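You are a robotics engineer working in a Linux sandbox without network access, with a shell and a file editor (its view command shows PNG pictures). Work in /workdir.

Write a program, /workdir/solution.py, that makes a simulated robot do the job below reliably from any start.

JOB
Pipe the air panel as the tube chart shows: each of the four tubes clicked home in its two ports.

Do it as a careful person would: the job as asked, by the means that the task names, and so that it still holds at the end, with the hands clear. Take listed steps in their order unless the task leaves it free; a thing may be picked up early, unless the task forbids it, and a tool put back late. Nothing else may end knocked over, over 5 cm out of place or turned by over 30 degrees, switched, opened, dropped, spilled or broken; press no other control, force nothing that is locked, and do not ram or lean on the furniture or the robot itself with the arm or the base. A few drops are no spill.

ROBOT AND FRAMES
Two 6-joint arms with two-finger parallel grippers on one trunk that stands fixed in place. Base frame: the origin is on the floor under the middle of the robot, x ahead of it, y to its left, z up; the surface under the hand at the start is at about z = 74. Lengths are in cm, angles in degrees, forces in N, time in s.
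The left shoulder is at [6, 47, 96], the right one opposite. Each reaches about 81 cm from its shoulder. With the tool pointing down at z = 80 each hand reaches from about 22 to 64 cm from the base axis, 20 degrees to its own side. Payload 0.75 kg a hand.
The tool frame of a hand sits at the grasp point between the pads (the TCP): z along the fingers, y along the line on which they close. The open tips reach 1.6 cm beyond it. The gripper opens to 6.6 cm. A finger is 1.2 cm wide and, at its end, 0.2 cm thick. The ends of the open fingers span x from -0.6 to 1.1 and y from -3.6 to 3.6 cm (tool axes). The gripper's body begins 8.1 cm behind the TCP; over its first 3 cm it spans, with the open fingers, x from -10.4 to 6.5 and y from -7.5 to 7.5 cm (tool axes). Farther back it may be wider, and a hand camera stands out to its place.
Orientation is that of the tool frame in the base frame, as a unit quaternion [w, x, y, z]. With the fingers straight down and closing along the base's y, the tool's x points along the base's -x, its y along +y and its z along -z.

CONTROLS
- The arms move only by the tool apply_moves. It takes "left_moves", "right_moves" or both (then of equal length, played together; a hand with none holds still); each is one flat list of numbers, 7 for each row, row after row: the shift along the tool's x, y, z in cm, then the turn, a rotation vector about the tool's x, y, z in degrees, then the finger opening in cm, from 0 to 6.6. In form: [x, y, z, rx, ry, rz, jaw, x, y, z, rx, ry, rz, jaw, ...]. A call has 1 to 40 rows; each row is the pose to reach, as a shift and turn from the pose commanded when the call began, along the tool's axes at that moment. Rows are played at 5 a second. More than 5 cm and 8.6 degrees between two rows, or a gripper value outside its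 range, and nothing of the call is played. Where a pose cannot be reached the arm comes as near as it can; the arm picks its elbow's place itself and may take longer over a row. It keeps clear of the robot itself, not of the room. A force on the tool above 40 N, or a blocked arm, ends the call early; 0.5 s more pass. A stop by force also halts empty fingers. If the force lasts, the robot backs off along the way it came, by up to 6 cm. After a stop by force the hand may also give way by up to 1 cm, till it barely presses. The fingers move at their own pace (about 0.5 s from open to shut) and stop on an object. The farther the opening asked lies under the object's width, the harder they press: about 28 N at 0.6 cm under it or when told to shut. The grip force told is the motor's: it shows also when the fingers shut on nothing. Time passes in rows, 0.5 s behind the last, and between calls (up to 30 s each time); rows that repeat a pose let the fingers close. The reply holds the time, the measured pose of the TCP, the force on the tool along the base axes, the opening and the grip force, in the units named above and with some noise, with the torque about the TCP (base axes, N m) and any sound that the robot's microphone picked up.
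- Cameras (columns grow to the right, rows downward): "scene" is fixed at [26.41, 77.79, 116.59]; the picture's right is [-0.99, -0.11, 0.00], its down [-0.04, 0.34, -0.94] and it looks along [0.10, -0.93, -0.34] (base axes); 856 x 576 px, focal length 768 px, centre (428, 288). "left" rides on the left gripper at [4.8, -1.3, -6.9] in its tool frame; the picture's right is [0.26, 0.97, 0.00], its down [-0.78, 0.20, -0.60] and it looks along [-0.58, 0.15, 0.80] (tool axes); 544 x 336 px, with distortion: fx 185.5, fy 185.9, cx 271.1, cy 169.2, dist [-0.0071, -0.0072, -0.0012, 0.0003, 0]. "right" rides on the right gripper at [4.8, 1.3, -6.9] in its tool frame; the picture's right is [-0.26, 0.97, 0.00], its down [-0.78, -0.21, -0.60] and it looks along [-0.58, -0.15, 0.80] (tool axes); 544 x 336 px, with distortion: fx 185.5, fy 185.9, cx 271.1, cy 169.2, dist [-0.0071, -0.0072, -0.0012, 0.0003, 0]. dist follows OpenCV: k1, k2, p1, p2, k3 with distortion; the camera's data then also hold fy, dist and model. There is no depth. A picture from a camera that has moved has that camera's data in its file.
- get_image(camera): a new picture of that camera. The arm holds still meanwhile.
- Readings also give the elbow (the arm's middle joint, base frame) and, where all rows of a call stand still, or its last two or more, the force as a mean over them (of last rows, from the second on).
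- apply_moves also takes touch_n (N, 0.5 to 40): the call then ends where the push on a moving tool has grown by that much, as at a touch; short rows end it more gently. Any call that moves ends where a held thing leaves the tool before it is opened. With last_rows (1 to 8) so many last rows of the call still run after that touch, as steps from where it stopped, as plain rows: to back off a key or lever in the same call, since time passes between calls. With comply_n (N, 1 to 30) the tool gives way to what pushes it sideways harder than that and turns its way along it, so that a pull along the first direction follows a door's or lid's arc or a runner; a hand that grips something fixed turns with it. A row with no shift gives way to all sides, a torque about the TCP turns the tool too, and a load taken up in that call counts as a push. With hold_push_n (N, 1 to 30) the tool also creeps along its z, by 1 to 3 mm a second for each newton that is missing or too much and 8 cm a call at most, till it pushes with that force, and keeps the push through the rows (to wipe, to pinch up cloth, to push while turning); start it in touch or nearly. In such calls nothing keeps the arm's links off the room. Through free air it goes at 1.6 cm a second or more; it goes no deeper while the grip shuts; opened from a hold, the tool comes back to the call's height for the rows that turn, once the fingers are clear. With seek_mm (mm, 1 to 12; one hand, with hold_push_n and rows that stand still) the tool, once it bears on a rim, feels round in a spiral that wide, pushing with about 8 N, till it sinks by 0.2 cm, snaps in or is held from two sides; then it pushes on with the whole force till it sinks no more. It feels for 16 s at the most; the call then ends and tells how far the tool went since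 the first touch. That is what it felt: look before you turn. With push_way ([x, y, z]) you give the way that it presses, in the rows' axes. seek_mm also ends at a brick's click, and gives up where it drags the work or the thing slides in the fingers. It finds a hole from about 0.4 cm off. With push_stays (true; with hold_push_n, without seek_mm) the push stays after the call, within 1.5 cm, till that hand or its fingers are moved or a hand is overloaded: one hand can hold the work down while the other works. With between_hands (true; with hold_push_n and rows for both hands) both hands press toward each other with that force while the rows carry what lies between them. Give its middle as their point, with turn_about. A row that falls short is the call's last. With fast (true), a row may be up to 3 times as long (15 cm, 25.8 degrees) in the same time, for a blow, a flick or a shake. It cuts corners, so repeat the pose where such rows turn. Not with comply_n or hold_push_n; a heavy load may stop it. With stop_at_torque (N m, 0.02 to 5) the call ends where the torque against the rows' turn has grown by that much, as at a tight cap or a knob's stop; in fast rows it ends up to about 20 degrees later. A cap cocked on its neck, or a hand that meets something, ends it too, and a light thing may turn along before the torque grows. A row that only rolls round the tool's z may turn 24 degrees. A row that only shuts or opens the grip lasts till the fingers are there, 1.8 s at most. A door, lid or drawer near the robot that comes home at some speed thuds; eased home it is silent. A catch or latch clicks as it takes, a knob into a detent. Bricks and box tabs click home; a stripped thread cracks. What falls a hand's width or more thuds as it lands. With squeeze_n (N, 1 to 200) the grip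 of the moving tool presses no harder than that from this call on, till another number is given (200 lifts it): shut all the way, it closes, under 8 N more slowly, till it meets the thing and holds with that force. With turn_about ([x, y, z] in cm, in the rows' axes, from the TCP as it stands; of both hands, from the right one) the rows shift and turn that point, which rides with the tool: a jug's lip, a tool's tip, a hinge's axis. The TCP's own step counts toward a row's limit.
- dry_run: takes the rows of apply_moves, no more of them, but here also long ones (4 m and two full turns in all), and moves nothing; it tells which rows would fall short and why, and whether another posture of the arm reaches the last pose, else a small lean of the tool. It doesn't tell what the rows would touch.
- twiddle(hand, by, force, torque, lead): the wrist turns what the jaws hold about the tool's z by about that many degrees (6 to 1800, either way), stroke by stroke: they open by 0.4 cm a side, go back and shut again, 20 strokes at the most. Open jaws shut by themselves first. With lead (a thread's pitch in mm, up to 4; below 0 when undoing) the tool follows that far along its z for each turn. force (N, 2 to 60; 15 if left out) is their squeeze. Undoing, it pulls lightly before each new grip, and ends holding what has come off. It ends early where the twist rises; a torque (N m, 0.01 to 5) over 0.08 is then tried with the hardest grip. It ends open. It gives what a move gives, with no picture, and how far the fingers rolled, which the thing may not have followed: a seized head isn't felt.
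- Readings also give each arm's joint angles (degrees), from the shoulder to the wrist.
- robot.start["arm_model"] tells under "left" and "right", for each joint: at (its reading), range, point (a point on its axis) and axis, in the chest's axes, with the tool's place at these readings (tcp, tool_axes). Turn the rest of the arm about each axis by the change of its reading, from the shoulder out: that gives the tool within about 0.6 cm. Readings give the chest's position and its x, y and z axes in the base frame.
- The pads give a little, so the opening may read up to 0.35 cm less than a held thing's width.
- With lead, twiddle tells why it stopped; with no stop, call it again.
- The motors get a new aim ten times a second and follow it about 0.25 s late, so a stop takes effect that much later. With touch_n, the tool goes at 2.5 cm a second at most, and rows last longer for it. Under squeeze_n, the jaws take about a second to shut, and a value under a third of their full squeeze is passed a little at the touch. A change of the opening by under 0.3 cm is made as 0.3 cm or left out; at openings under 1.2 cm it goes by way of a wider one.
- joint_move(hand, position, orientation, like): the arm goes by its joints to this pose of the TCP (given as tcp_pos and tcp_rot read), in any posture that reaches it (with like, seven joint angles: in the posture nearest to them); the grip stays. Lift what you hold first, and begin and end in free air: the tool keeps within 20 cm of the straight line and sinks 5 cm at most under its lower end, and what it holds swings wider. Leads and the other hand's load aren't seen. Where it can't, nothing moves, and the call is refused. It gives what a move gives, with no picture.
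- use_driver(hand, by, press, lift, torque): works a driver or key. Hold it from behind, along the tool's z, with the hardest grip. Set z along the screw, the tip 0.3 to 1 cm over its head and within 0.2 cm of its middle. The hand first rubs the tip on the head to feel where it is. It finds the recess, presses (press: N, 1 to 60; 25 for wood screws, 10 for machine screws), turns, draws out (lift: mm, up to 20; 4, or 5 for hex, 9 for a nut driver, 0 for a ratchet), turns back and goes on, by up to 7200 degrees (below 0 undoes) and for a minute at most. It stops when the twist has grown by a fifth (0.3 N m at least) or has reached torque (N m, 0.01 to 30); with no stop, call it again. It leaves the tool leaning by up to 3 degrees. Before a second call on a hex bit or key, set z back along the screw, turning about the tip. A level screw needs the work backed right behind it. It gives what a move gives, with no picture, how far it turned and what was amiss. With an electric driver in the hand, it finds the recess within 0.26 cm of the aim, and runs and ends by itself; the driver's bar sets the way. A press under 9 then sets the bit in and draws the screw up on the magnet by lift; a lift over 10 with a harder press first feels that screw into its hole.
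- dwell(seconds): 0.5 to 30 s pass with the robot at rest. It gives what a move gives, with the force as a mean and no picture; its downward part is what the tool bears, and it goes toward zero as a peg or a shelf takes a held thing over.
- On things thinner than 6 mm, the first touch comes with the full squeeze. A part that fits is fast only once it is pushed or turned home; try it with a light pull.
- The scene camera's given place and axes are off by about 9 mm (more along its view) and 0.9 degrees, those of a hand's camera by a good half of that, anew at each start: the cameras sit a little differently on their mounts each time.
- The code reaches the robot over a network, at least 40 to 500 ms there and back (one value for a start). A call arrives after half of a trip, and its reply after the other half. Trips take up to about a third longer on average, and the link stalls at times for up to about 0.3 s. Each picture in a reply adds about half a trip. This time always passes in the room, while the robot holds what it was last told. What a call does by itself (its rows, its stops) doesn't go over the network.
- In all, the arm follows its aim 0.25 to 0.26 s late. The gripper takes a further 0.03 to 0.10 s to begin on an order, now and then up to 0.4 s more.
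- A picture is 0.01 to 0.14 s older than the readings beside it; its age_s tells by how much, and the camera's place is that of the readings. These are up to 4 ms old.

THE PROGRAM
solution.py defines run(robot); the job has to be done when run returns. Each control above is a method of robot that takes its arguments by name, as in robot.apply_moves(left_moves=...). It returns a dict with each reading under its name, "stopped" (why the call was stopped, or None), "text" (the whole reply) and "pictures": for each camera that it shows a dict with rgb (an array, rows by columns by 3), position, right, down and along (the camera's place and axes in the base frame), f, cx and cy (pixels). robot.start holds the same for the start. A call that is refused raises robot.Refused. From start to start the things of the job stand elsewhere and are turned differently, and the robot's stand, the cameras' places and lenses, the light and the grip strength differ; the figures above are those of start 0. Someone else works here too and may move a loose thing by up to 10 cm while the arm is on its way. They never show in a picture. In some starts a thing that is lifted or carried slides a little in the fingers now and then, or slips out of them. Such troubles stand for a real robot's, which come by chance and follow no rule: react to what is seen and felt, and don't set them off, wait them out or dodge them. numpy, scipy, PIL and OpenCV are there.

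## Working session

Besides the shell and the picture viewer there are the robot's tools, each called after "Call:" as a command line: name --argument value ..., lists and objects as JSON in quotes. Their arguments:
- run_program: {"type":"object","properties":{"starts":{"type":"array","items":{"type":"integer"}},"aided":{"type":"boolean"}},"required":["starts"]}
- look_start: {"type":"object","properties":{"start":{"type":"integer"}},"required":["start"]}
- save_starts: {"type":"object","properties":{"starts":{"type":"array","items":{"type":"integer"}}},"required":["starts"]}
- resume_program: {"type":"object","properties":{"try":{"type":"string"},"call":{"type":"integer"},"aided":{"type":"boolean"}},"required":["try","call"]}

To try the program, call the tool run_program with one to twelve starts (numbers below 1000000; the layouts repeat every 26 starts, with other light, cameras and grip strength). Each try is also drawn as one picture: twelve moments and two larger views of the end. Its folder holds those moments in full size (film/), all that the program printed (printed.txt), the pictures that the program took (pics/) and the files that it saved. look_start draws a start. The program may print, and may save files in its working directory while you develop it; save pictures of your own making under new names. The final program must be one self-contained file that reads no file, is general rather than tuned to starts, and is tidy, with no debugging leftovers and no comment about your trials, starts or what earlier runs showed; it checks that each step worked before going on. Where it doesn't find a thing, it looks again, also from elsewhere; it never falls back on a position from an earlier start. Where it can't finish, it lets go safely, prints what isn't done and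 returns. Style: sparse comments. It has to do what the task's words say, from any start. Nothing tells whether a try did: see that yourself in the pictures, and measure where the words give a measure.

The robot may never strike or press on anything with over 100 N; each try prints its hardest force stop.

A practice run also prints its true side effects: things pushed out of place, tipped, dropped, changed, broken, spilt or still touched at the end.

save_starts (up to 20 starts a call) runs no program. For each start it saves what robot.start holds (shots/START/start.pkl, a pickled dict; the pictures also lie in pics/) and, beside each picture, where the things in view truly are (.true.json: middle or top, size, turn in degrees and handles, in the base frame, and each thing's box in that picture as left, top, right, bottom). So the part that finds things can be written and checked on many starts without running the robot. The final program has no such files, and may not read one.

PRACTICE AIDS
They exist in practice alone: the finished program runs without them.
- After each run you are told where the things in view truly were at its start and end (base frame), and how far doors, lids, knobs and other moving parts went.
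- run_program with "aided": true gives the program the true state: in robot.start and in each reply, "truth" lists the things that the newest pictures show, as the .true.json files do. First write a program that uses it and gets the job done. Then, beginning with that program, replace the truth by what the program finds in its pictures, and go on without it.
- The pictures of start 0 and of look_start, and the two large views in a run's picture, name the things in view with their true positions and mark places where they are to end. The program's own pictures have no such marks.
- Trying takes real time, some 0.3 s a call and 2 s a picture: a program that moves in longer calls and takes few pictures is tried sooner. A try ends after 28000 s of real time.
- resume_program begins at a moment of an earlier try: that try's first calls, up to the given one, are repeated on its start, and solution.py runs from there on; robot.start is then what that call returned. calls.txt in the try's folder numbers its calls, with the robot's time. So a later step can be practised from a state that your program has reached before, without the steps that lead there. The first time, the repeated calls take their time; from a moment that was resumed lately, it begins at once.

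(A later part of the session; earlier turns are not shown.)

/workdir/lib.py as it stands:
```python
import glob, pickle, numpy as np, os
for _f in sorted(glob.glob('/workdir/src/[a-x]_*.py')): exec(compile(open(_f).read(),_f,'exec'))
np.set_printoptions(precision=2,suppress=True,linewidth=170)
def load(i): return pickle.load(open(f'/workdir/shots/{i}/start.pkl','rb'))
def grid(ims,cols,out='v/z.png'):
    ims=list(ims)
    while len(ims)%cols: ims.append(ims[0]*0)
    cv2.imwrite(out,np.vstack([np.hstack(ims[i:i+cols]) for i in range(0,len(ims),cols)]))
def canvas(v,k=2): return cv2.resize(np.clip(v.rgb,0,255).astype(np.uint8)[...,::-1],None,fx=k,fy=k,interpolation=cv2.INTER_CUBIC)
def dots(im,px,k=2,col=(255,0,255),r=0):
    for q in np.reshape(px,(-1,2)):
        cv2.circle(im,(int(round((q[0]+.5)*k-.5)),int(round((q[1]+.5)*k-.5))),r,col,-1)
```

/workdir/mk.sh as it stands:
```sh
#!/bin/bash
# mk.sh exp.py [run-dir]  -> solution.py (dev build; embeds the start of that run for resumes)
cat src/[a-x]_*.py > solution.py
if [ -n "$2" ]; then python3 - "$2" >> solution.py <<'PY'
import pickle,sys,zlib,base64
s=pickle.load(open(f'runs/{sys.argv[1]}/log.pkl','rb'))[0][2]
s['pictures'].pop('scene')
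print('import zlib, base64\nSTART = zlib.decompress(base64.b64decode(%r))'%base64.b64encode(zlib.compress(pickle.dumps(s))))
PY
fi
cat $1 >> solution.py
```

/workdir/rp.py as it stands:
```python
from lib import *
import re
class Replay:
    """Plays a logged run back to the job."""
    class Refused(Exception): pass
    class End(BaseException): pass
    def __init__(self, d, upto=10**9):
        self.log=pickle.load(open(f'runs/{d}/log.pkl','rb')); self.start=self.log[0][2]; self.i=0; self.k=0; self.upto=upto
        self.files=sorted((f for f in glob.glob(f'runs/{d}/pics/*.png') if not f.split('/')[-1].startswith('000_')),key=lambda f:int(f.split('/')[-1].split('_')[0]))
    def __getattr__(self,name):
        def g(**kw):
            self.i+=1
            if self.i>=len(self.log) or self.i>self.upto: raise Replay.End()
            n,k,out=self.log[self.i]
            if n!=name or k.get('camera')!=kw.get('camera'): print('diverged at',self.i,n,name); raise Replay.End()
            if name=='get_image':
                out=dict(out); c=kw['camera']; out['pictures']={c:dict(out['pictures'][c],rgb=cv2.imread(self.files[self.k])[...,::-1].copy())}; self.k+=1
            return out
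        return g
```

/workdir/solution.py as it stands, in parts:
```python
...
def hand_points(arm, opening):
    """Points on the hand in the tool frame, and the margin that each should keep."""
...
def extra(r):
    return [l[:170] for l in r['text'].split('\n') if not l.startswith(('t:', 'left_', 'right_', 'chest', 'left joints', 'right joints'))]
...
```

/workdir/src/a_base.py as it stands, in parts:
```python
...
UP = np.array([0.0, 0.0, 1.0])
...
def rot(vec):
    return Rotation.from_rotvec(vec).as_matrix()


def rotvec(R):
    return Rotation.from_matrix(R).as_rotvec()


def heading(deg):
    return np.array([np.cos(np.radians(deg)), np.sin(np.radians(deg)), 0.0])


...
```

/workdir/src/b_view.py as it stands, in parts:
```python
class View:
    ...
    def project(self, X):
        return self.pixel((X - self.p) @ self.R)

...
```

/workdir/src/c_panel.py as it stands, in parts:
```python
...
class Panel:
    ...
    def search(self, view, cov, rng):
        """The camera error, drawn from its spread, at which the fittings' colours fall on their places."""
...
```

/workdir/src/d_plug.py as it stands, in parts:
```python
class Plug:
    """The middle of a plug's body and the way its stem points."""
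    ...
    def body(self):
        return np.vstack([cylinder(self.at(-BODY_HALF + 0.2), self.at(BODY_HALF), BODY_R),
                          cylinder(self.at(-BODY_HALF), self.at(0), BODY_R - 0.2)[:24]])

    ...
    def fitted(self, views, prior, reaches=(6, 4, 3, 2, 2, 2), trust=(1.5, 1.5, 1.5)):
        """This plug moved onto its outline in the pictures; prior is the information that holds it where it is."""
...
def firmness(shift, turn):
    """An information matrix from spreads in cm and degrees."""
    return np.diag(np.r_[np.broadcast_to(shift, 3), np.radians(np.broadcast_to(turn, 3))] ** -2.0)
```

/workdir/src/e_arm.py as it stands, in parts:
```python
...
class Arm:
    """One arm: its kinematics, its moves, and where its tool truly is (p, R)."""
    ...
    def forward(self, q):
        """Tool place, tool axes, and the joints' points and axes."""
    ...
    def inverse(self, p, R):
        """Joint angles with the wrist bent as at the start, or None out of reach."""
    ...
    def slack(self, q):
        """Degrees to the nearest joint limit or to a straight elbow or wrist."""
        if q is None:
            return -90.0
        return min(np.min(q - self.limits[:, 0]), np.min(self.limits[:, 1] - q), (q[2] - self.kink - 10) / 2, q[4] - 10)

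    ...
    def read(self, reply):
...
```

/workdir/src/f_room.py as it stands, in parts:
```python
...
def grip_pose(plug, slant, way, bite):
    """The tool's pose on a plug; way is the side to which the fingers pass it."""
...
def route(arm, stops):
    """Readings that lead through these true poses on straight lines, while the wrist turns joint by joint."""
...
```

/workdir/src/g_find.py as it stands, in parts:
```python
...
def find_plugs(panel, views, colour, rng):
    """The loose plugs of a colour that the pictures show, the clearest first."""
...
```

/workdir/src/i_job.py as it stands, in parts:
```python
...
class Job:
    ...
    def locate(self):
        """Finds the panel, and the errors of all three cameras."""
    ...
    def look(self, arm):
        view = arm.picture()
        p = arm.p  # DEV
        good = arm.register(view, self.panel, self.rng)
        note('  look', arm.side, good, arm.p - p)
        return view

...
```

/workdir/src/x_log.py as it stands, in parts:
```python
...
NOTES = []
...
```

```bash
cd /workdir && cat > fr2.py <<'E'
from lib import *
import sys
def series(d):
    log=pickle.load(open(f'runs/{d}/log.pkl','rb'))
    class F: start=log[0][2]
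    arms={s:Arm(F,s) for s in ('left','right')}
    out={s:[] for s in arms}
    for i,(n,kw,r) in enumerate(log[1:],1):
        if n!='apply_moves': continue
        for s,a in arms.items():
            if s+'_moves' in kw:
                rows=np.reshape(kw[s+'_moves'],(-1,7)); p0,R0=a.aim
                q0=a.inverse(a.read_p,a.read_R); c0=a.inverse(*a.aim)
                a.read(r); a.aim=(p0+R0@rows[-1,:3],R0@rot(np.radians(rows[-1,3:6])))
                if r['stopped'] or 'out of reach' in r['text']: a.aim=(a.read_p,a.read_R)
                q=a.inverse(a.read_p,a.read_R); c=a.inverse(*a.aim)
                if any(x is None for x in (q0,c0,q,c)): continue
                out[s].append(dict(i=i,dq=q-q0,dc=c-c0,e=c-q,q=q,n=len(rows),z=a.read_p[2],F=a.force.copy(),jaw=rows[-1,6]))
    return out
if __name__=='__main__':
    o=series(sys.argv[1])[sys.argv[2]]
    for m in o:
        if int(sys.argv[3])<=m['i']<=int(sys.argv[4]): print(m['i'],m['n'],'dq',m['dq'],'e',m['e'],'z %.2f'%m['z'])
E
python3 fr2.py 013_start0 right 12 110
```

```text
12 31 dq [   2.57  -18.08   32.65 -141.89   -8.39    4.69] e [ 0.02  0.17  0.2  -1.33  0.64  1.5 ] z 85.62
15 15 dq [ -2.17   1.02  -2.94  14.01  -3.85 -11.32] e [-0.24  0.19 -0.17 -0.29 -0.13  0.35] z 84.40
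18 26 dq [ -0.96  -0.56  -5.72  36.74   0.61 -36.62] e [-0.28 -1.32  0.02  0.19 -0.71 -0.35] z 84.85
21 18 dq [ -1.22   1.51  -4.45  20.62   3.42 -20.39] e [-0.39  0.21 -0.48  0.76  0.09 -1.13] z 83.98
24 26 dq [  1.26  -0.9    6.32 -35.02  -5.26  34.27] e [ 0.42 -1.38  0.75 -0.79 -0.16  1.03] z 84.48
27 8 dq [ 0.77 -0.14  1.16 -0.61  0.22  0.87] e [ 0.27 -1.31  0.57 -0.18 -0.38  0.16] z 83.94
28 9 dq [-0.05  0.51 -0.01 -1.13 -0.4   1.04] e [-0.22  0.25 -0.44  0.96  0.02 -0.88] z 83.53
29 9 dq [-0.02 -0.14  0.01  1.67  0.29 -1.41] e [-0.36 -1.42  0.52 -0.72 -0.27  0.53] z 83.51
30 9 dq [-0.14  0.   -0.47  0.31 -0.12 -0.5 ] e [-0.2  -0.   -0.21 -1.03 -0.14  1.03] z 83.77
31 8 dq [-0.05 -0.03  0.07 -0.08  0.09  0.38] e [ 0.26 -0.19  0.69 -0.95 -0.23  0.65] z 83.76
32 8 dq [ 0.06  0.53 -0.07 -0.62 -0.06  0.12] e [ 0.36  0.68  0.01 -0.21 -0.16  0.53] z 83.31
33 8 dq [ 0.05  0.06 -0.04 -0.34  0.04  0.35] e [ 0.2   1.03  0.79  0.18 -0.21  0.19] z 83.30
34 10 dq [-0.08 -1.08  0.59  0.57 -0.15 -0.28] e [ 0.05 -1.34  0.53 -0.57 -0.07  0.47] z 83.99
37 32 dq [ -3.38   1.8  -11.58  47.59  10.44 -46.25] e [-0.25  0.    0.11 -0.06 -0.85 -0.21] z 84.30
40 19 dq [  1.88  -1.33   6.55 -22.86  -8.67  21.13] e [ 0.42 -1.49  0.95 -1.14 -0.49  1.62] z 84.36
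43 24 dq [  1.45  -0.27   5.22 -31.2   -2.17  32.02] e [ 0.29 -1.16  0.66 -1.45 -0.39  1.63] z 84.28
46 20 dq [ -1.39  -0.77  -2.91  24.57   0.51 -23.79] e [-0.23 -1.38 -0.15 -0.22 -0.29  0.24] z 84.68
49 15 dq [ -0.34   1.65  -4.6   14.06   5.06 -15.14] e [-0.12  0.11 -0.03 -0.41 -0.38  0.4 ] z 84.19
52 24 dq [  1.85  -0.71   6.62 -33.48  -4.99  33.47] e [ 0.24 -1.39  0.55 -0.82 -0.33  0.62] z 84.18
55 8 dq [ 0.08 -0.37  0.96 -1.36 -0.18  1.15] e [ 0.3  -1.31  0.53  0.53 -0.15 -0.52] z 84.08
56 9 dq [ 0.05  0.35  0.31  1.71 -0.03 -1.62] e [ 0.25  0.26  0.36 -1.18 -0.12  1.1 ] z 83.36
57 8 dq [-0.28  0.06 -0.62 -1.2  -0.1   1.03] e [-0.16 -0.58 -0.26  0.03 -0.03  0.07] z 83.81
58 8 dq [ 0.17 -0.1   0.16  0.71  0.   -0.32] e [ 0.42 -1.26  0.71 -0.68 -0.03  0.39] z 83.74
59 9 dq [ 0.01 -0.02  0.26 -0.01  0.23  0.  ] e [ 0.08  0.    0.45 -0.68 -0.26  0.39] z 83.60
60 8 dq [ 0.13  1.07 -0.59  0.55 -0.37 -0.69] e [ 0.34  0.18 -0.04 -1.11  0.11  1.09] z 82.82
61 8 dq [-0.13  0.47  0.37  0.34  0.21 -0.15] e [-0.18  0.21  0.41 -1.4  -0.09  1.24] z 82.08
64 9 dq [-0.03 -2.65  0.94 -0.06  0.07  0.  ] e [ 0.13 -1.48  0.92 -1.51 -0.17  1.23] z 84.22
67 32 dq [ -3.16   2.54 -12.19  46.23   9.9  -45.39] e [-0.3  -0.03 -0.06  0.4  -0.38 -0.51] z 84.30
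70 14 dq [  1.16  -0.8    4.06 -12.62  -5.7   11.64] e [ 0.34 -1.49  0.76 -0.71 -0.4   0.88] z 84.25
73 22 dq [  1.47  -0.62   5.19 -27.9   -3.95  27.72] e [ 0.29 -1.34  0.93 -2.02 -0.57  2.36] z 84.38
76 18 dq [ -1.51  -0.07  -2.52  18.57   0.4  -17.06] e [-0.25 -1.31  0.08 -0.39 -0.51  0.54] z 84.41
77 10 dq [ 16.12 -10.49  19.91 -23.91   5.85  37.13] e [ 0.3   0.43  0.66 -1.02 -0.39  1.45] z 84.71
78 2 dq [-0.01  0.1   0.12 -0.67 -0.1   0.81] e [ 0.31  0.34  0.54 -0.35 -0.29  0.64] z 84.63
79 4 dq [ -0.05  -3.79  -1.1   10.19   2.93 -11.82] e [ 0.06 -1.1  -0.19 -0.21 -0.26  0.41] z 87.47
80 21 dq [-16.12 -14.41 -17.88  59.41  54.26 -40.76] e [-0.19 -0.93 -0.31  0.23  0.02 -0.19] z 101.25
86 21 dq [-12.42  31.33  -6.16 -15.65  -3.68 -82.19] e [-0.21  0.47  0.5  -0.26  0.06  0.57] z 81.56
88 11 dq [-0.49  6.55 -3.47  0.53  1.44  5.02] e [-0.31  0.39 -0.12 -0.34 -0.02  0.61] z 77.99
90 9 dq [-0.31  2.25 -0.76  0.2  -1.31  1.07] e [-0.22  0.3   0.09 -0.37 -0.28  0.56] z 76.33
91 8 dq [ 0.13  0.78 -0.17 -0.03 -0.49  0.48] e [ 0.31  0.49 -0.18 -0.25  0.05  0.09] z 75.73
92 2 dq [ 0.03  0.03 -0.07  0.01  0.04  0.01] e [ 0.28  0.46 -0.11 -0.26  0.01  0.08] z 75.73
93 9 dq [ 0.01 -3.57  0.6  -0.03  3.09 -0.91] e [ 0.24 -1.28  0.64 -0.31  0.13  0.2 ] z 78.68
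95 39 dq [ 17.09  -9.22  19.16 -93.6  -55.39 151.93] e [-0.1   0.15 -0.02 -1.1   0.09  1.43] z 85.65
98 13 dq [-0.77  2.15  0.32 -9.47 -0.27 12.09] e [-0.13  0.32  0.48 -0.61  0.2   0.62] z 84.21
101 15 dq [ -0.72  -0.94  -2.29  13.26  -5.03 -13.58] e [-0.16 -1.46 -0.4   0.96 -0.09 -0.99] z 84.33
104 9 dq [ 0.18  0.36  0.05  1.22 -0.38 -1.62] e [ 0.35  0.26  0.54 -0.25  0.29  0.63] z 83.75
105 8 dq [-0.26  0.1  -0.23  0.14 -0.1   0.14] e [-0.12  0.41 -0.34 -0.39  0.4   0.49] z 83.77
106 8 dq [ 0.02  0.37 -0.22 -0.1   0.32  0.15] e [ 0.38  0.17  0.   -0.29  0.08  0.34] z 83.58
107 9 dq [ 0.16 -0.05 -0.06  0.78 -0.09 -0.46] e [ 0.39 -1.44  0.74 -1.06  0.17  0.81] z 83.58
108 8 dq [-0.04 -0.23  0.31 -0.57 -0.01  0.57] e [-0.17 -1.16  0.44 -0.49  0.18  0.23] z 83.68
109 9 dq [ 0.03  0.7  -0.65  0.4   0.2  -0.58] e [-0.15  0.57  0.15 -0.78 -0.15  0.81] z 83.35
110 8 dq [ 0.03  0.07  0.07 -0.92  0.18  0.74] e [ 0.14  0.87  0.71  0.2  -0.39  0.07] z 83.35
```

```bash
cd /workdir && sed -n '/insert A -35 1.28/,/found/p' runs/013_start14/notes.txt | cut -c1-150; sed -n '/insert PULL 60 2.42/,$p' runs/013_start14/notes.txt | cut -c1-150 | tail -22; python3 - <<'E'
from lib import *
log=pickle.load(open('runs/013_start14/log.pkl','rb'))
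class F: start=log[0][2]
for s,ii in (('left',(24,27,28,29)),('right',(972,973,974,975))):
    a=Arm(F,s)
    for i in ii:
        a.read(log[i][2]); p,R,pts,ax=a.forward(a.q); print(s,i,log[i][0],'tcp',p,'z',R[:,2],'elbow',pts[2],'wrist',pts[3],a.q)
print(log[974][2]['text'][-700:])
E
ls runs/013_start14/film
```

```text
 20 p7  46s insert A -35 1.28
 22 p8  55s   look left 195 [-1.30 -0.44 -0.43]
 23 p9  55s   held [-0.25 -0.02 1.75] 76.64 0.37 1.35
 23 p9  55s   both [-0.36 -0.03 1.72] 95.28 0.53 23
 23 p9  55s       est-truth rad/tan/z [-0.04 0.01 -0.06] tilt 29.58 31
 23 p9  55s   tip [-1.96 -0.20 2.68] 29.58
 25 p10  63s   look left 51 [0.02 0.17 -0.24]
 26 p11  63s   held [-0.32 -0.03 1.69] 95.72 0.38 1.35
 26 p11  63s   both [-0.36 -0.03 1.71] 98.73 0.53 22
 26 p11  63s       est-truth rad/tan/z [-0.07 0.02 0.05] tilt 5.26 4
 26 p11  63s   tip [-0.00 0.01 0.43] 5.26
 27 p11  67s     ['left hand out of reach, approached as far as the arm can: row 10 (row 10: joint 2 at its end (1 is at the shoulder); short by 0.3 c
 27 p11  67s !!!! trouble out of reach
 28 p11  70s     ["left hand out of reach, approached as far as the arm can: row 8 (row 8: the arm would meet the robot's body; short by 3.0 cm and 0.
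 28 p11  70s recover out of reach
 29 p11  77s     ['the left forearm leant on something, up to 11 N']
 32 p13  80s   look left 89 [0.24 0.07 0.11]
 33 p14  80s   look right 102 [0.07 0.07 0.04]
 33 p14  80s found red ([35.47 -33.91 74.73] [-0.64 -0.77 -0.03] 1.61) ([39.76 -4.51 74.80] [-0.26 0.96 -0.04] 1.09)
967 p320 2007s   held [-0.27 -0.10 1.20] 109.65 0.47 1.35
967 p320 2007s   both [-0.27 -0.10 1.18] 112.39 0.29 0
967 p320 2007s       est-truth rad/tan/z [-0.01 -0.10 0.64] tilt 13.52 11
967 p320 2007s   tip [-0.34 -0.74 0.77] 13.52
969 p321 2012s   look right 0 [0.00 0.00 0.00]
970 p322 2012s   held [-0.17 -0.10 1.16] 108.47 0.46 1.35
970 p322 2012s   both [-0.22 -0.12 1.23] 107.93 0.40 13
970 p322 2012s       est-truth rad/tan/z [-0.13 -0.11 0.57] tilt 2.94 25
970 p322 2012s   tip [0.35 -0.40 1.65] 2.94
972 p323 2015s   look right 0 [0.00 0.00 0.00]
973 p324 2015s   held [-0.36 -0.13 1.20] 118.32 0.54 1.35
973 p324 2015s   both [-0.33 -0.12 1.14] 119.36 0.34 7
973 p324 2015s       est-truth rad/tan/z [-0.35 -0.03 0.78] tilt 10.18 23
973 p324 2015s   tip [0.09 -0.48 1.59] 10.18
974 p324 2019s     ['the right forearm leant on something, up to 48 N', 'hardest press of base, trunk or arm so far: 48 N', 'stops so far: 1', 'stoppe
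974 p324 2019s !!!! trouble stopped in row 6 (right hand): the arm was blocked (forearm on something outside); the commanded pose is now the measured 
974 p324 2019s recover out of reach
975 p324 2028s     ['the right forearm leant on something, up to 18 N', 'heard: thud', 'hardest press of base, trunk or arm so far: 48 N', 'stops so f
976 p324 2032s     ['hardest press of base, trunk or arm so far: 48 N', 'stops so far: 1']
977 p324 2035s     ['hardest press of base, trunk or arm so far: 48 N', 'stops so far: 1']
979 p326 2035s   look left 87 [0.04 0.03 -0.08]
980 p327 2035s   look right 113 [0.15 0.36 0.26]
left 24 apply_moves tcp [49.11 -8.97 82.5 ] z [ 0.87 -0.5   0.06] elbow [ 20.76  20.69 101.04] wrist [31.83  0.98 81.32] [  60.7   69.3   61.8 -140.    52.6  156.4]
left 27 apply_moves tcp [49.   -8.85 83.1 ] z [ 0.86 -0.5   0.13] elbow [ 20.86  20.63 100.4 ] wrist [31.87  1.08 80.49] [  60.6   70.5   61.1 -142.9   56.5  158.6]
left 28 apply_moves tcp [39.7  -6.82 86.23] z [ 0.89 -0.43  0.12] elbow [ 15.46  19.97 106.75] wrist [21.84  1.77 83.77] [  70.7   58.2   81.8 -131.3   69.1  156. ]
left 29 apply_moves tcp [ 27.73  10.07 102.26] z [-0.06 -0.02 -1.  ] elbow [ 13.02  35.85 123.6 ] wrist [ 28.99  10.49 122.19] [57.8 14.3 78.4  3.7 88.2 58.2]
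00_0s.png
01_789s.png
02_1072s.png
03_1249s.png
04_1393s.png
05_1522s.png
06_1668s.png
07_1783s.png
08_1897s.png
09_1967s.png
10_2008s.png
11_2036s.pngTraceback (most recent call last):
  File "<stdin>", line 7, in <module>
  File "/workdir/src/e_arm.py", line 87, in read
    q = np.array(reply[self.side + '_joint angles'])[self.JOINTS]
                 ~~~~~^^^^^^^^^^^^^^^^^^^^^^^^^^^^^
KeyError: 'right_joint angles'
```

View /workdir/runs/013_start14/film.png

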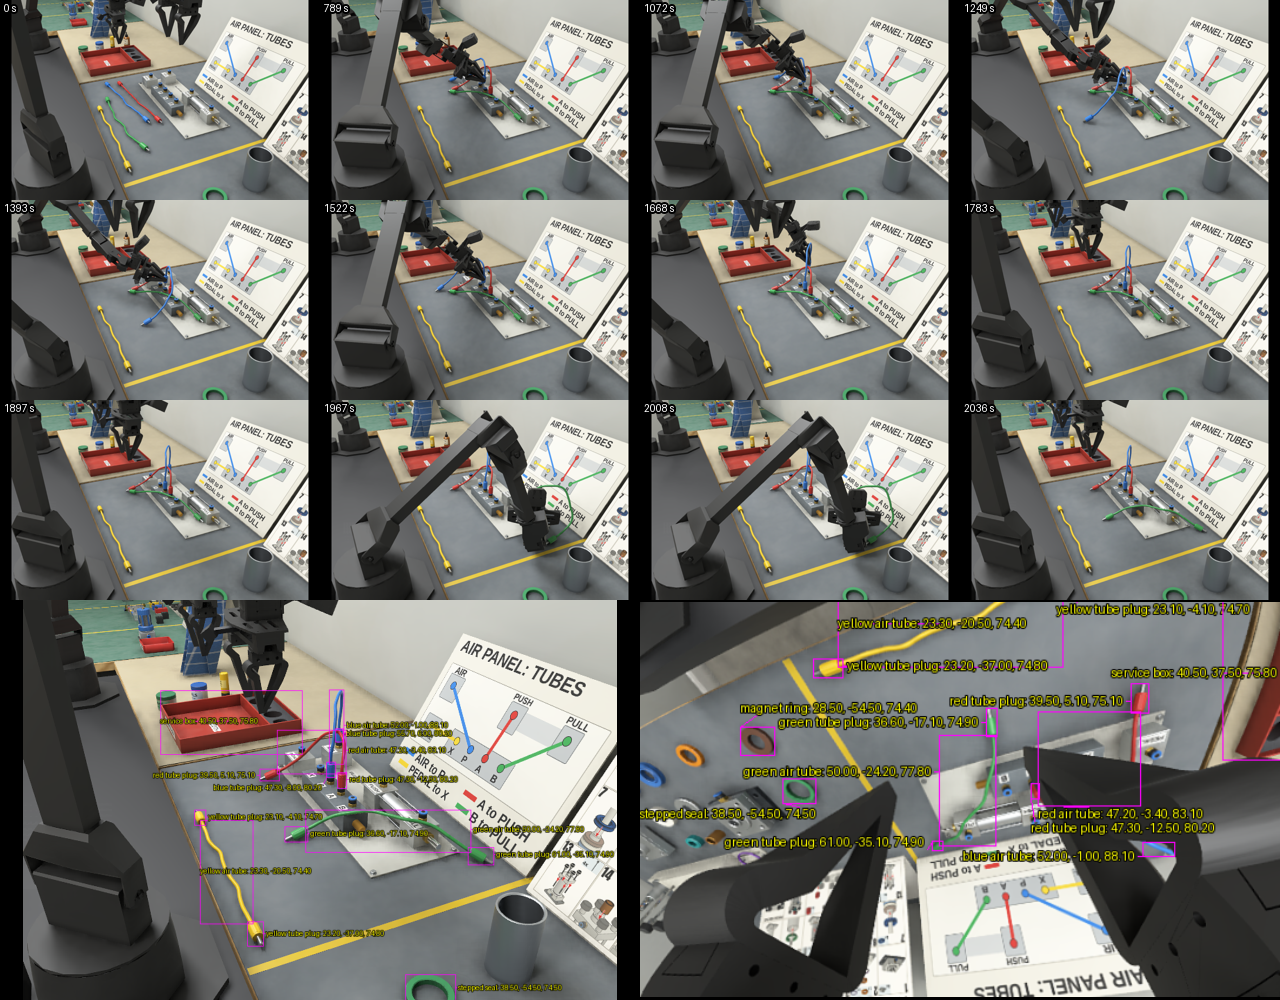

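```bash
cd /workdir && python3 - <<'E'
from lib import *
for d in ('013_start14','013_start0','013_start1'):
    log=pickle.load(open(f'runs/{d}/log.pkl','rb'))
    class F: start=log[0][2]
    for i,(n,kw,r) in enumerate(log):
        if n=='apply_moves' and 'out of reach' in r['text']:
            s='left' if 'left_moves' in kw else 'right'; a=Arm(F,s); a.read(r); p,R,pts,ax=a.forward(a.q)
            H,_=hand_points(a,a.opening); W=a.read_p+H@a.read_R.T
            print(d,i,s,'tcp',a.read_p,'z',R[:,2],'x',R[:,0],'wrist',pts[3],a.q, 'minx',W[W[:,0].argmin()],'minz',W[W[:,2].argmin()]); print('    ',extra(r), [l[100:400] for l in r['text'].split('\n') if 'out of reach' in l])
E
grep -l dry_run *.py runs/*/solution.py
```

```text
013_start14 27 left tcp [49.06 -8.87 83.18] z [ 0.86 -0.5   0.13] x [ 0.06 -0.15 -0.99] wrist [31.87  1.08 80.49] [  60.6   70.5   61.1 -142.9   56.5  158.6] minx [27.74  0.55 82.98] minz [42.04 -6.25 75.83]
     ['left hand out of reach, approached as far as the arm can: row 10 (row 10: joint 2 at its end (1 is at the shoulder); short by 0.3 cm and 1.0 degrees)'] ['t the shoulder); short by 0.3 cm and 1.0 degrees)']
013_start14 28 left tcp [39.67 -6.83 86.24] z [ 0.89 -0.43  0.12] x [ 0.07 -0.13 -0.99] wrist [21.84  1.77 83.77] [  70.7   58.2   81.8 -131.3   69.1  156. ] minx [17.68  0.91 86.22] minz [32.44 -4.65 78.94]
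     ["left hand out of reach, approached as far as the arm can: row 8 (row 8: the arm would meet the robot's body; short by 3.0 cm and 0.0 degrees)", 'the left forearm leant on something, up to 11 N'] ["'s body; short by 3.0 cm and 0.0 degrees)"]
013_start14 467 right tcp [ 23.72 -35.46  79.09] z [ 0.01 -0.61 -0.79] x [-0.02 -0.79  0.61] wrist [ 23.55 -23.28  94.94] [ 53.5  21.  132.9 -25.2  60.1 -16. ] minx [ 17.08 -31.31  88.19] minz [ 22.27 -36.31  77.66]
     ["right hand out of reach, approached as far as the arm can: row 6 (row 6: the arm would meet the robot's body; short by 0.4 cm and 0.0 degrees)"] ["t's body; short by 0.4 cm and 0.0 degrees)"]
013_start14 871 left tcp [20.14 -5.56 84.58] z [-0.07  0.12 -0.99] x [0.03 0.99 0.12] wrist [ 21.58  -8.04 104.41] [ 74.2  53.2  46.    2.   88.8 -17.5] minx [14.15 -9.01 92.76] minz [22.17 -5.56 82.78]
     ["left hand out of reach, approached as far as the arm can: row 31 (row 31: the arm would meet the robot's body; short by 2.1 cm and 0.0 degrees)"] ["ot's body; short by 2.1 cm and 0.0 degrees)"]
013_start14 880 right tcp [ 23.35 -35.09  81.76] z [ 0.01 -0.53 -0.85] x [-0.01 -0.85  0.53] wrist [ 23.04 -24.55  98.71] [ 52.8  12.2 135.5 -22.4  60.1 -20.6] minx [ 16.68 -31.92  91.22] minz [ 21.21 -35.81  80.24]
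     ["right hand out of reach, approached as far as the arm can: row 34 (row 34: the arm would meet the robot's body; short by 0.8 cm and 0.0 degrees)"] ["bot's body; short by 0.8 cm and 0.0 degrees)"]
013_start14 908 right tcp [23.36 -5.98 81.04] z [ 0.01  0.28 -0.96] x [0.01 0.96 0.28] wrist [ 23.23 -11.51 100.24] [ 64.1  24.2 109.4  12.3  32.3 145.4] minx [ 16.72 -11.74  89.52] minz [21.21 -5.64 79.41]
     ["right hand out of reach, approached as far as the arm can: row 22 (row 22: the arm would meet the robot's body; short by 0.4 cm and 0.0 degrees)"] ["bot's body; short by 0.4 cm and 0.0 degrees)"]
```

```bash
cd /workdir && cat > e7.py <<'E'
def run(robot):
    rng = np.random.default_rng(int(robot.start['left_tcp_pos'][0] * 100)); out = []; t0 = time.time()
    arms = [Arm(robot, s) for s in ('left', 'right')]
    while len(out) < 150:
        arm = arms[rng.integers(2)]
        y, z = rng.uniform(-42, 42), rng.choice([75.8, 75.8, 80, 86, 95])
        plug = Plug('red', [31, y, z - 1], heading(rng.uniform(0, 360)))
        side = np.cross(UP, plug.a); roll = np.radians(rng.choice([0, 0, -15, 15]))
        p, R = grip_pose(plug, rng.choice([52, 60, 70, 90]), -UP * np.cos(roll) + side * np.sin(roll), 0.7)
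        if min(arm.slack(arm.inverse(p - [d, 0, 0], R)) for d in (0, 8, 14)) < 3: continue
        jaw = float(rng.choice([2.6, 6.0]))
        poses = route(arm, [(p, R)])[::3][-20:] + [(p - [d, 0, 0], R) for d in range(0, 17)]
        p0, R0 = arm.aim
        rows = [np.r_[R0.T @ (a - p0), np.degrees(rotvec(R0.T @ B)), jaw] for a, B in poses]
        try: r = robot.dry_run(**{arm.side + '_moves': np.concatenate(rows).tolist()})
        except robot.Refused as e: r = {'text': 'REFUSED ' + str(e)}
        out.append((arm.side, poses, jaw, r['text'], {k: v for k, v in r.items() if k not in ('text', 'pictures')}))
    pickle.dump(out, open('dry.pkl', 'wb'))
    print(out[0][3][:900]); print(out[0][4].keys())
E
./mk.sh e7.py
```

```text
(no output)
```

Call:
run_program --starts '[0,14]' --aided true

```text
start 0: the program ran to its end; ended at 76 s after 150 calls; force stops 0; side effects: none; picture: runs/014_start0/film.png
truly, at the start (base frame, cm): blue air tube middle [34.1, -13.1, 74.4]; blue tube plug middle [33.2, 3.2, 74.7], turned 11.0 degrees; blue tube plug middle [35.0, -29.5, 74.7], turned 11.0 degrees; yellow air tube middle [29.2, 4.8, 74.6]; yellow tube plug middle [33.4, 20.6, 74.7], turned -7.0 degrees; yellow tube plug middle [24.8, -11.0, 74.8], turned 78.0 degrees; red air tube middle [38.2, -6.0, 74.4]; red tube plug middle [38.3, 10.4, 74.7], turned 5.0 degrees; red tube plug middle [38.1, -22.4, 74.7], turned 3.0 degrees; green air tube middle [26.5, -5.5, 74.4]; green tube plug middle [27.1, 10.9, 74.7], turned 57.0 degrees; green tube plug middle [25.3, -21.9, 74.7], turned 6.0 degrees; magnet ring middle [28.5, -44.5, 74.4], turned -90.0 degrees; stepped seal middle [38.5, -44.5, 74.5], turned -90.0 degrees; cylinder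 barrel middle [50.0, -44.5, 78.8], turned -90.0 degrees; service box middle [40.5, 47.5, 75.8], turned -90.0 degrees
truly, at the end (base frame, cm): blue air tube middle [34.1, -13.1, 74.4]; blue tube plug middle [33.2, 3.2, 74.7], turned 11.0 degrees; blue tube plug middle [35.0, -29.5, 74.7], turned 11.0 degrees; yellow air tube middle [29.2, 4.8, 74.6]; yellow tube plug middle [33.4, 20.6, 74.7], turned -7.0 degrees; yellow tube plug middle [24.8, -11.0, 74.8], turned 78.0 degrees; red air tube middle [38.2, -6.0, 74.4]; red tube plug middle [38.3, 10.4, 74.7], turned 5.0 degrees; red tube plug middle [38.1, -22.4, 74.7], turned 3.0 degrees; green air tube middle [26.5, -5.5, 74.4]; green tube plug middle [27.1, 10.9, 74.7], turned 57.0 degrees; green tube plug middle [25.3, -21.9, 74.7], turned 6.0 degrees; magnet ring middle [28.5, -44.5, 74.4], turned -90.0 degrees; stepped seal middle [38.5, -44.5, 74.5], turned -90.0 degrees; cylinder barrel middle [50.0, -44.5, 78.8], turned -90.0 degrees; service box middle [40.5, 47.5, 75.8], turned -90.0 degrees
every row is in reach
dict_keys(['stopped', 'every row is in reach', 'truth'])

start 14: the program ran to its end; ended at 43 s after 150 calls; force stops 0; side effects: none; picture: runs/014_start14/film.png
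truly, at the start (base frame, cm): blue air tube middle [33.2, -2.2, 74.4]; blue tube plug middle [30.4, 14.0, 74.7], turned 17.0 degrees; blue tube plug middle [35.8, -18.3, 74.7], turned 17.0 degrees; yellow air tube middle [23.3, -20.5, 74.4]; yellow tube plug middle [23.1, -4.1, 74.7], turned -15.0 degrees; yellow tube plug middle [23.2, -37.0, 74.8], turned -179.0 degrees; red air tube middle [37.5, -3.7, 74.4]; red tube plug middle [35.5, 12.6, 74.7], turned 13.0 degrees; red tube plug middle [39.5, -19.9, 74.7], turned 11.0 degrees; green air tube middle [27.6, -15.1, 74.4]; green tube plug middle [27.4, 1.3, 74.8], turned 175.0 degrees; green tube plug middle [30.1, -31.2, 74.8], turned 17.0 degrees; cylinder barrel middle [50.0, -54.5, 78.8], turned -90.0 degrees; service box middle [40.5, 37.5, 75.8], turned -90.0 degrees; stepped seal middle [38.5, -54.5, 74.5], turned -90.0 degrees; magnet ring middle [28.5, -54.5, 74.4], turned -90.0 degrees
truly, at the end (base frame, cm): blue air tube middle [33.2, -2.2, 74.4]; blue tube plug middle [30.4, 14.0, 74.7], turned 17.0 degrees; blue tube plug middle [35.8, -18.3, 74.7], turned 17.0 degrees; yellow air tube middle [23.3, -20.5, 74.4]; yellow tube plug middle [23.1, -4.1, 74.7], turned -15.0 degrees; yellow tube plug middle [23.2, -37.0, 74.8], turned -179.0 degrees; red air tube middle [37.5, -3.7, 74.4]; red tube plug middle [35.5, 12.6, 74.7], turned 13.0 degrees; red tube plug middle [39.5, -19.9, 74.7], turned 11.0 degrees; green air tube middle [27.6, -15.1, 74.4]; green tube plug middle [27.4, 1.3, 74.8], turned 175.0 degrees; green tube plug middle [30.1, -31.2, 74.8], turned 17.0 degrees; cylinder barrel middle [50.0, -54.5, 78.8], turned -90.0 degrees; service box middle [40.5, 37.5, 75.8], turned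 -90.0 degrees; stepped seal middle [38.5, -54.5, 74.5], turned -90.0 degrees; magnet ring middle [28.5, -54.5, 74.4], turned -90.0 degrees
right hand would fall short: row 15, 16, 17, 18, 19, 20, 21, 22 (row 15: the arm would meet the robot's body; short by 0.5 cm and 0.0 degrees; no clear posture reaches the last pose from here)
dict_keys(['stopped', 'right hand would fall short', 'truth'])
```

```bash
cd /workdir && cat > dry1.py <<'E'
from lib import *
import re
class F: start=load(0)
A={s:Arm(F,s) for s in ('left','right')}
rows=[]
for d in ('014_start0','014_start14'):
    for side,poses,jaw,text,_ in pickle.load(open(f'runs/{d}/dry.pkl','rb')):
        a=A[side]; m=re.search(r"row (\d+): the arm would meet the robot's body; short by ([\d.]+) cm",text)
        if m:
            k=int(m.group(1))-1; p,R=poses[k]; p=p+[float(m.group(2)),0,0]
            if k<len(poses)-17: continue
        elif 'every row' in text: p,R=poses[-1]
        else: continue
        H,_=hand_points(a,jaw); W=p+H@R.T; q=a.inverse(p,R); pts=a.forward(q)[2]
        i=W[:,0].argmin()
        rows.append((bool(m),side,p,W[i],H[i],pts[3],jaw,R))
for r in sorted(rows,key=lambda r:(r[0],r[2][2],r[2][1]))[::2]:
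    if r[0] or r[2][2]<77: print('HIT' if r[0] else 'ok ',r[1][0],'tcp',r[2],'minx',r[3],'tool',r[4],'wrist',r[5],r[6])
pickle.dump(rows,open('dry_rows.pkl','wb'))
E
python3 dry1.py | cut -c1-150 | head -120
```

```text
HIT l tcp [19.94 22.18 75.47] minx [17.09 24.49 75.53] tool [0.82 3.18 1.64] wrist [32.83 23.52 90.67] 6.0
HIT l tcp [19.89 33.2  75.47] minx [17.17 31.3  73.88] tool [ 0.82 -3.18  1.64] wrist [29.3  24.29 90.67] 6.0
HIT r tcp [ 19.03 -31.9   75.49] minx [ 16.65 -29.22  74.7 ] tool [0.82 3.18 1.64] wrist [ 30.96 -28.92  91.23] 6.0
HIT l tcp [20.67 -5.88 75.49] minx [17.44 -4.31 74.7 ] tool [0.82 3.18 1.64] wrist [30.55  1.44 91.23] 6.0
HIT l tcp [21.26 18.74 75.49] minx [18.73 14.88 81.53] tool [ 2.9 -4.5 -5.4] wrist [29.77  9.87 91.23] 2.6
HIT l tcp [27.66 25.78 75.49] minx [17.66 12.72 92.01] tool [ -2.6  -2.8 -23. ] wrist [21.95 14.88 91.23] 2.6
HIT r tcp [ 19.94 -38.14  75.57] minx [ 17.81 -37.3   74.98] tool [0.82 1.48 1.64] wrist [ 30.87 -37.69  92.28] 2.6
HIT r tcp [ 23.38 -23.55  75.57] minx [ 18.14 -29.3   81.14] tool [-3.1 -6.3 -6.5] wrist [ 27.49 -33.69  92.28] 6.0
HIT r tcp [ 22.17 -16.83  75.57] minx [ 18.3  -21.33  80.33] tool [ 2.9 -4.5 -5.4] wrist [ 26.51 -26.88  92.28] 2.6
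HIT r tcp [ 24.17 -12.55  75.57] minx [ 17.72 -18.78  83.86] tool [-3.3 -6.5 -9.8] wrist [ 25.76 -23.38  92.28] 2.6
HIT l tcp [28.5  11.16 75.57] minx [17.09 -0.2  80.2 ] tool [-11.8  -2.1 -11.7] wrist [25.18  0.73 92.28] 6.0
HIT l tcp [30.46 27.92 75.57] minx [17.1  18.95 80.2 ] tool [-11.8  -2.1 -11.7] wrist [25.21 18.32 92.28] 2.6
HIT l tcp [22.09 37.08 75.57] minx [18.57 33.18 84.61] tool [ 1.2 -6.5 -8.1] wrist [28.69 28.35 92.28] 2.6
HIT r tcp [ 20.61 -38.23  75.6 ] minx [ 17.52 -43.61  81.73] tool [ 2.9 -6.2 -5.4] wrist [ 29.11 -43.46  92.9 ] 6.0
HIT r tcp [ 23.84 -17.93  75.6 ] minx [ 18.42 -13.37  85.29] tool [ 2.4  6.5 -9.8] wrist [26.69 -8.36 92.9 ] 2.6
HIT r tcp [24.91  9.16 75.6 ] minx [18.44  6.28 85.29] tool [ 2.4 -6.5 -9.8] wrist [25.01 -0.82 92.9 ] 2.6
HIT l tcp [22.37 29.84 75.6 ] minx [17.4  26.14 81.73] tool [ 2.9 -6.2 -5.4] wrist [28.09 21.65 92.9 ] 6.0
HIT l tcp [23.78 32.47 75.6 ] minx [18.58 37.29 85.29] tool [ 2.4  6.5 -9.8] wrist [27.09 41.89 92.9 ] 2.6
HIT l tcp [21.96 41.31 75.6 ] minx [17.48 37.01 81.73] tool [ 2.9 -6.2 -5.4] wrist [28.65 33.9  92.9 ] 6.0
HIT r tcp [ 23.07 -33.85  75.67] minx [ 17.18 -30.04  82.17] tool [-3.1  6.3 -6.5] wrist [ 26.11 -26.04  93.8 ] 6.0
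HIT l tcp [23.07 -8.99 75.67] minx [17.38 -5.07 83.84] tool [-2.6  6.5 -8.1] wrist [26.08 -1.16 93.8 ] 2.6
HIT l tcp [22.29 14.17 75.67] minx [16.88 11.96 84.69] tool [ 6.4 -2.4 -8.3] wrist [25.12  6.28 93.8 ] 6.0
HIT l tcp [19.97 35.32 75.67] minx [16.44 36.6  85.47] tool [ 6.4 -0.6 -8.3] wrist [25.6  41.53 93.8 ] 6.0
HIT r tcp [ 24.51 -23.28  75.7 ] minx [ 18.25 -23.51  81.76] tool [ 2.9 -6.2 -5.4] wrist [ 25.72 -30.    94.47] 6.0
HIT r tcp [22.32 -9.16 75.7 ] minx [ 17.14 -12.68  81.76] tool [ 2.9 -6.2 -5.4] wrist [ 26.91 -14.23  94.47] 6.0
HIT r tcp [22.49 -6.78 75.7 ] minx [18.1  -1.87 85.73] tool [ 2.4  6.5 -9.8] wrist [26.75 -1.44 94.47] 2.6
HIT r tcp [19.42 -4.14 75.7 ] minx [16.39 -3.01 85.68] tool [ 6.4  0.6 -8.3] wrist [26.16 -5.3  94.47] 6.0
HIT l tcp [22.07  1.39 75.7 ] minx [17.26  5.4  81.76] tool [ 2.9  6.2 -5.4] wrist [27.14  5.96 94.47] 6.0
HIT l tcp [24.26 21.16 75.7 ] minx [18.04 21.88 81.76] tool [ 2.9  6.2 -5.4] wrist [25.99 27.77 94.47] 6.0
HIT l tcp [30.49 33.56 75.7 ] minx [16.99 26.49 82.65] tool [-11.8  -2.1 -11.7] wrist [24.93 29.58 94.47] 6.0
HIT l tcp [20.59 41.19 75.7 ] minx [17.49 46.63 81.76] tool [ 2.9  6.2 -5.4] wrist [26.94 43.7  94.47] 6.0
HIT r tcp [ 22.38 -11.6   75.71] minx [ 17.54 -10.72  85.21] tool [-2.6  6.5 -8.1] wrist [27.19 -9.7  95.  ] 2.6
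HIT r tcp [22.57 -3.24 75.71] minx [17.25 -4.07 83.62] tool [-3.1 -6.3 -6.5] wrist [27.2  -5.52 95.  ] 6.0
HIT l tcp [24.93 -1.53 75.71] minx [17.35  3.57 83.49] tool [ 2.4  6.5 -9.8] wrist [21.55  2.38 95.  ] 6.0
HIT l tcp [23.43 20.   75.71] minx [17.12 17.06 83.57] tool [ 6.4 -0.6 -8.3] wrist [23.6  14.83 95.  ] 2.6
HIT l tcp [26.46 29.08 75.71] minx [17.74 26.36 83.49] tool [ 2.4 -6.5 -9.8] wrist [22.1 26.3 95. ] 2.6
HIT r tcp [ 23.81 -26.54  75.74] minx [ 13.82 -19.93  87.44] tool [-11.8   2.1 -11.7] wrist [ 23.81 -26.54  95.71] 2.6
HIT l tcp [23.93 -1.87 75.74] minx [ 15.41 -10.3   87.44] tool [-11.8  -2.1 -11.7] wrist [23.93 -1.87 95.72] 6.0
HIT l tcp [24.04  6.77 75.74] minx [17.11  6.76 85.54] tool [ 2.4 -6.5 -9.8] wrist [24.04  6.77 95.72] 2.6
HIT l tcp [22.29 18.94 75.74] minx [10.61 16.25 87.44] tool [-11.8  -2.1 -11.7] wrist [22.29 18.94 95.72] 2.6
HIT l tcp [22.9  26.51 75.74] minx [11.76 22.08 87.44] tool [-11.8  -2.1 -11.7] wrist [22.9  26.51 95.72] 6.0
HIT r tcp [ 20.38 -38.58  79.67] minx [ 18.26 -34.01  89.17] tool [ 6.4  2.4 -8.3] wrist [ 29.69 -29.57  94.87] 2.6
HIT r tcp [ 21.27 -28.25  79.67] minx [ 19.01 -33.81  88.23] tool [ 1.2 -6.5 -8.1] wrist [ 30.25 -37.6   94.87] 2.6
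HIT r tcp [ 21.58 -27.53  79.69] minx [ 17.3  -22.93  85.73] tool [ 2.9  6.2 -5.4] wrist [ 29.07 -17.78  95.43] 6.0
HIT l tcp [21.34  7.26 79.69] minx [18.66 11.03 85.73] tool [ 2.9  4.5 -5.4] wrist [29.51 16.45 95.43] 2.6
HIT r tcp [ 20.71 -14.85  79.77] minx [ 18.52 -14.22  79.18] tool [0.82 1.48 1.64] wrist [ 31.56 -13.39  96.48] 2.6
HIT l tcp [29.34  0.7  79.77] minx [14.05 -2.76 97.03] tool [ -2.6  -2.8 -23. ] wrist [18.89 -2.55 96.48] 6.0
HIT r tcp [ 19.13 -35.14  79.8 ] minx [ 17.51 -33.76  78.79] tool [0.82 1.48 1.64] wrist [ 29.1  -34.56  97.1 ] 2.6
HIT r tcp [28.95 -2.22 79.8 ] minx [15.05  6.12 84.03] tool [-11.8   2.1 -11.7] wrist [21.12  3.98 97.1 ] 2.6
HIT l tcp [24.93 17.08 79.8 ] minx [15.66 13.02 86.64] tool [-3.3 -6.5 -9.8] wrist [20.49  8.13 97.1 ] 6.0
HIT l tcp [20.01 37.97 79.8 ] minx [17.75 35.25 78.79] tool [ 0.82 -3.18  1.64] wrist [29.7  35.56 97.1 ] 6.0
HIT r tcp [ 20.61 -25.11  79.87] minx [ 16.94 -25.9   89.67] tool [ 6.4  0.6 -8.3] wrist [ 25.36 -32.02  98.  ] 6.0
HIT l tcp [24.01  6.49 79.87] minx [16.11  2.3  87.87] tool [ 2.4 -6.5 -9.8] wrist [21.91 -1.62 98.  ] 2.6
HIT r tcp [ 22.83 -40.92  79.9 ] minx [ 17.14 -37.58  89.93] tool [ 2.4  6.5 -9.8] wrist [ 25.26 -34.54  98.67] 2.6
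HIT r tcp [23.2  -7.59 79.9 ] minx [ 16.66 -14.    87.98] tool [-3.3 -6.5 -9.8] wrist [ 23.16 -14.42  98.67] 6.0
HIT r tcp [23.13  9.02 79.9 ] minx [16.67  7.67 89.93] tool [ 2.4 -6.5 -9.8] wrist [23.4   2.2  98.67] 6.0
HIT l tcp [19.13 14.75 79.9 ] minx [16.   13.96 89.88] tool [ 6.4 -0.6 -8.3] wrist [25.95 15.16 98.67] 6.0
HIT r tcp [ 21.66 -39.46  79.91] minx [ 16.94 -43.8   88.55] tool [ 6.4  2.4 -8.3] wrist [ 25.26 -43.17  99.2 ] 2.6
HIT r tcp [ 23.95 -20.37  79.91] minx [ 11.83 -16.12  90.67] tool [-11.8   2.1 -11.7] wrist [ 20.45 -24.18  99.2 ] 6.0
HIT r tcp [ 21.86 -16.22  79.91] minx [ 16.54 -17.04  87.82] tool [-3.1 -6.3 -6.5] wrist [ 26.5  -18.51  99.2 ] 6.0
HIT r tcp [ 21.88 -12.81  79.91] minx [ 17.02 -12.02  89.41] tool [-2.6  6.5 -8.1] wrist [ 26.65 -10.83  99.2 ] 2.6
HIT l tcp [21.93 -2.94 79.91] minx [17.2  -5.51 87.82] tool [-3.1 -6.3 -6.5] wrist [27.06 -3.54 99.2 ] 6.0
HIT l tcp [24.65  0.35 79.91] minx [15.78  2.55 87.69] tool [ 2.4  6.5 -9.8] wrist [20.13  2.87 99.2 ] 2.6
HIT r tcp [21.66  4.86 79.91] minx [17.26  5.5  91.06] tool [ 2.4  6.5 -9.8] wrist [25.57  1.47 99.2 ] 2.6
HIT l tcp [24.68 20.67 79.91] minx [16.17 17.33 87.69] tool [ 2.4 -6.5 -9.8] wrist [20.53 17.58 99.2 ] 6.0
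HIT r tcp [22.67  0.04 79.94] minx [16.    1.58 85.34] tool [ 2.9  6.2 -5.4] wrist [22.67  0.04 99.91] 6.0
HIT l tcp [20.72 21.37 79.94] minx [14.73 19.02 88.24] tool [ 6.4 -0.6 -8.3] wrist [20.72 21.37 99.92] 2.6
HIT r tcp [ 15.03 -21.35  85.87] minx [  4.77 -13.21 105.16] tool [ -2.6   2.8 -23. ] wrist [  8.71 -15.84 104.  ] 2.6
HIT r tcp [ 16.57 -41.22  85.9 ] minx [ 12.65 -40.49  95.88] tool [ 6.4  2.4 -8.3] wrist [ 22.68 -38.18 104.67] 6.0
HIT r tcp [ 17.27 -36.79  85.91] minx [ 12.85 -36.34  97.06] tool [ 2.4 -6.5 -9.8] wrist [ 21.89 -34.46 105.2 ] 2.6
HIT l tcp [16.57 37.73 85.94] minx [ 9.44 39.25 95.74] tool [-3.3  6.5 -9.8] wrist [ 16.57  37.73 105.92] 6.0
HIT r tcp [ 19.15 -40.93  94.69] minx [  2.54 -41.9   96.65] tool [-11.8   2.1 -11.7] wrist [  6.88 -40.09 110.43] 6.0
```

```bash
cd /workdir && cat > dry2.py <<'E'
from lib import *
from scipy.optimize import least_squares
rows=pickle.load(open('dry_rows.pkl','rb'))
hit=[r for r in rows if r[0] and r[2][2]<82]; ok=[r for r in rows if not r[0]]
print(len(hit),len(ok))
class F: start=load(0)
a=Arm(F,'right')
def gap(r,x):
    H,_=hand_points(a,r[6]); W=r[2]+H@r[7].T
    if r[1]=='left': W=r[2]+(H*[1,-1,1])@r[7].T
    d=np.stack([W[:,0]-x[0],W[:,2]-x[1]],1)
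    return np.min(np.linalg.norm(np.maximum(d,0),axis=1)+np.minimum(d.max(1),0))-x[2]
s=least_squares(lambda x:[gap(r,x) for r in hit],[15,85,2],loss='soft_l1',f_scale=.3); print(s.x,np.percentile(s.fun,[0,5,25,50,75,95,100]))
T=np.array([0,-3,-6,-9,-12,-20])
def gap2(r,x):
    W=r[2]+T[:,None]*r[7][:,2]
    d=np.stack([W[:,0]-x[0],W[:,2]-x[1]],1)
    return np.min(np.linalg.norm(np.maximum(d,0),axis=1)+np.minimum(d.max(1),0)-x[2:])
s=least_squares(lambda x:[gap2(r,x) for r in hit],[15,85,4,6,8,8,8,5],loss='soft_l1',f_scale=.3); print(s.x,np.percentile(s.fun,[0,5,25,50,75,95,100]))
for x in ([18,88,0],[18.6,88,0],[17,86,1.6]):
    print(x,np.percentile([gap(r,x) for r in hit],[0,5,25,50,75,95,100]), np.percentile([gap(r,x) for r in ok],[0,5,25,50]))
E
python3 dry2.py
```

```text
133 98
[20.57 86.73 -2.81] [-1.23 -0.77 -0.37 -0.05  0.59  0.98  1.32]
[15.91 82.92  3.68  5.32  7.41  8.53  9.74  5.  ] [-2.86 -1.88 -0.68  0.    0.43  0.72  2.2 ]
[18, 88, 0] [-2.95 -2.62 -1.15 -0.65 -0.16  0.55  1.04] [-4.5  -3.78 -3.7   4.5 ]
[18.6, 88, 0] [-3.55 -2.76 -1.67 -1.22 -0.71 -0.05  0.47] [-4.5  -4.06 -3.7   4.5 ]
[17, 86, 1.6] [-3.55 -2.38 -1.64 -1.2  -0.68 -0.03  0.49] [-4.1  -3.66 -3.3   4.9 ]
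```

```bash
cd /workdir && cat > d1.py <<'E'
from rp import *
r=Replay('013_start14'); j=Job(r); v=j.locate()
ps=find_plugs(j.panel,v,'red',j.rng); print([(p.c,p.a) for p in ps]); print(NOTES)
arm=j.arms[1]
arm.read(r.log[2][2]); r.i=2
view=j.look(arm); print(arm.p,arm.read_p)
plug=[p for p in ps if p.c[1]>0][0]
g=find_plugs(j.panel,[view],'red',j.rng); print([(p.c,p.a,p.cover) for p in g])
for q in [plug]+g:
    f=q.fitted([view],firmness([1,1,.25],[8,8,15]),(8,5,3,2,2)); print(f.c,f.a,f.cover)
im=canvas(view); dots(im,view.project(plug.body())); im[cv2.resize(view.hidden,None,fx=2,fy=2)>.5]//=2
cv2.imwrite('v/z.png',im)
E
python3 d1.py
```

```text
[(array([ 39.08, -19.19,  75.01]), array([ 0.19, -0.98, -0.09])), (array([34.75, 12.04, 74.85]), array([-0.02,  0.98, -0.18]))]
['init left 85 [-0.05 -0.15 0.66]', 'init right 198 [0.07 0.47 0.21]', 'panel [46.95 -9.83 0.00] 0.92 [0.56 -2.77 -0.19 0.00 0.01 0.00]']
[35.32 11.05 81.13] [35.42 10.65 80.78]
[]
[34.75 12.04 74.85] [-0.02  0.98 -0.18] 0.0
```

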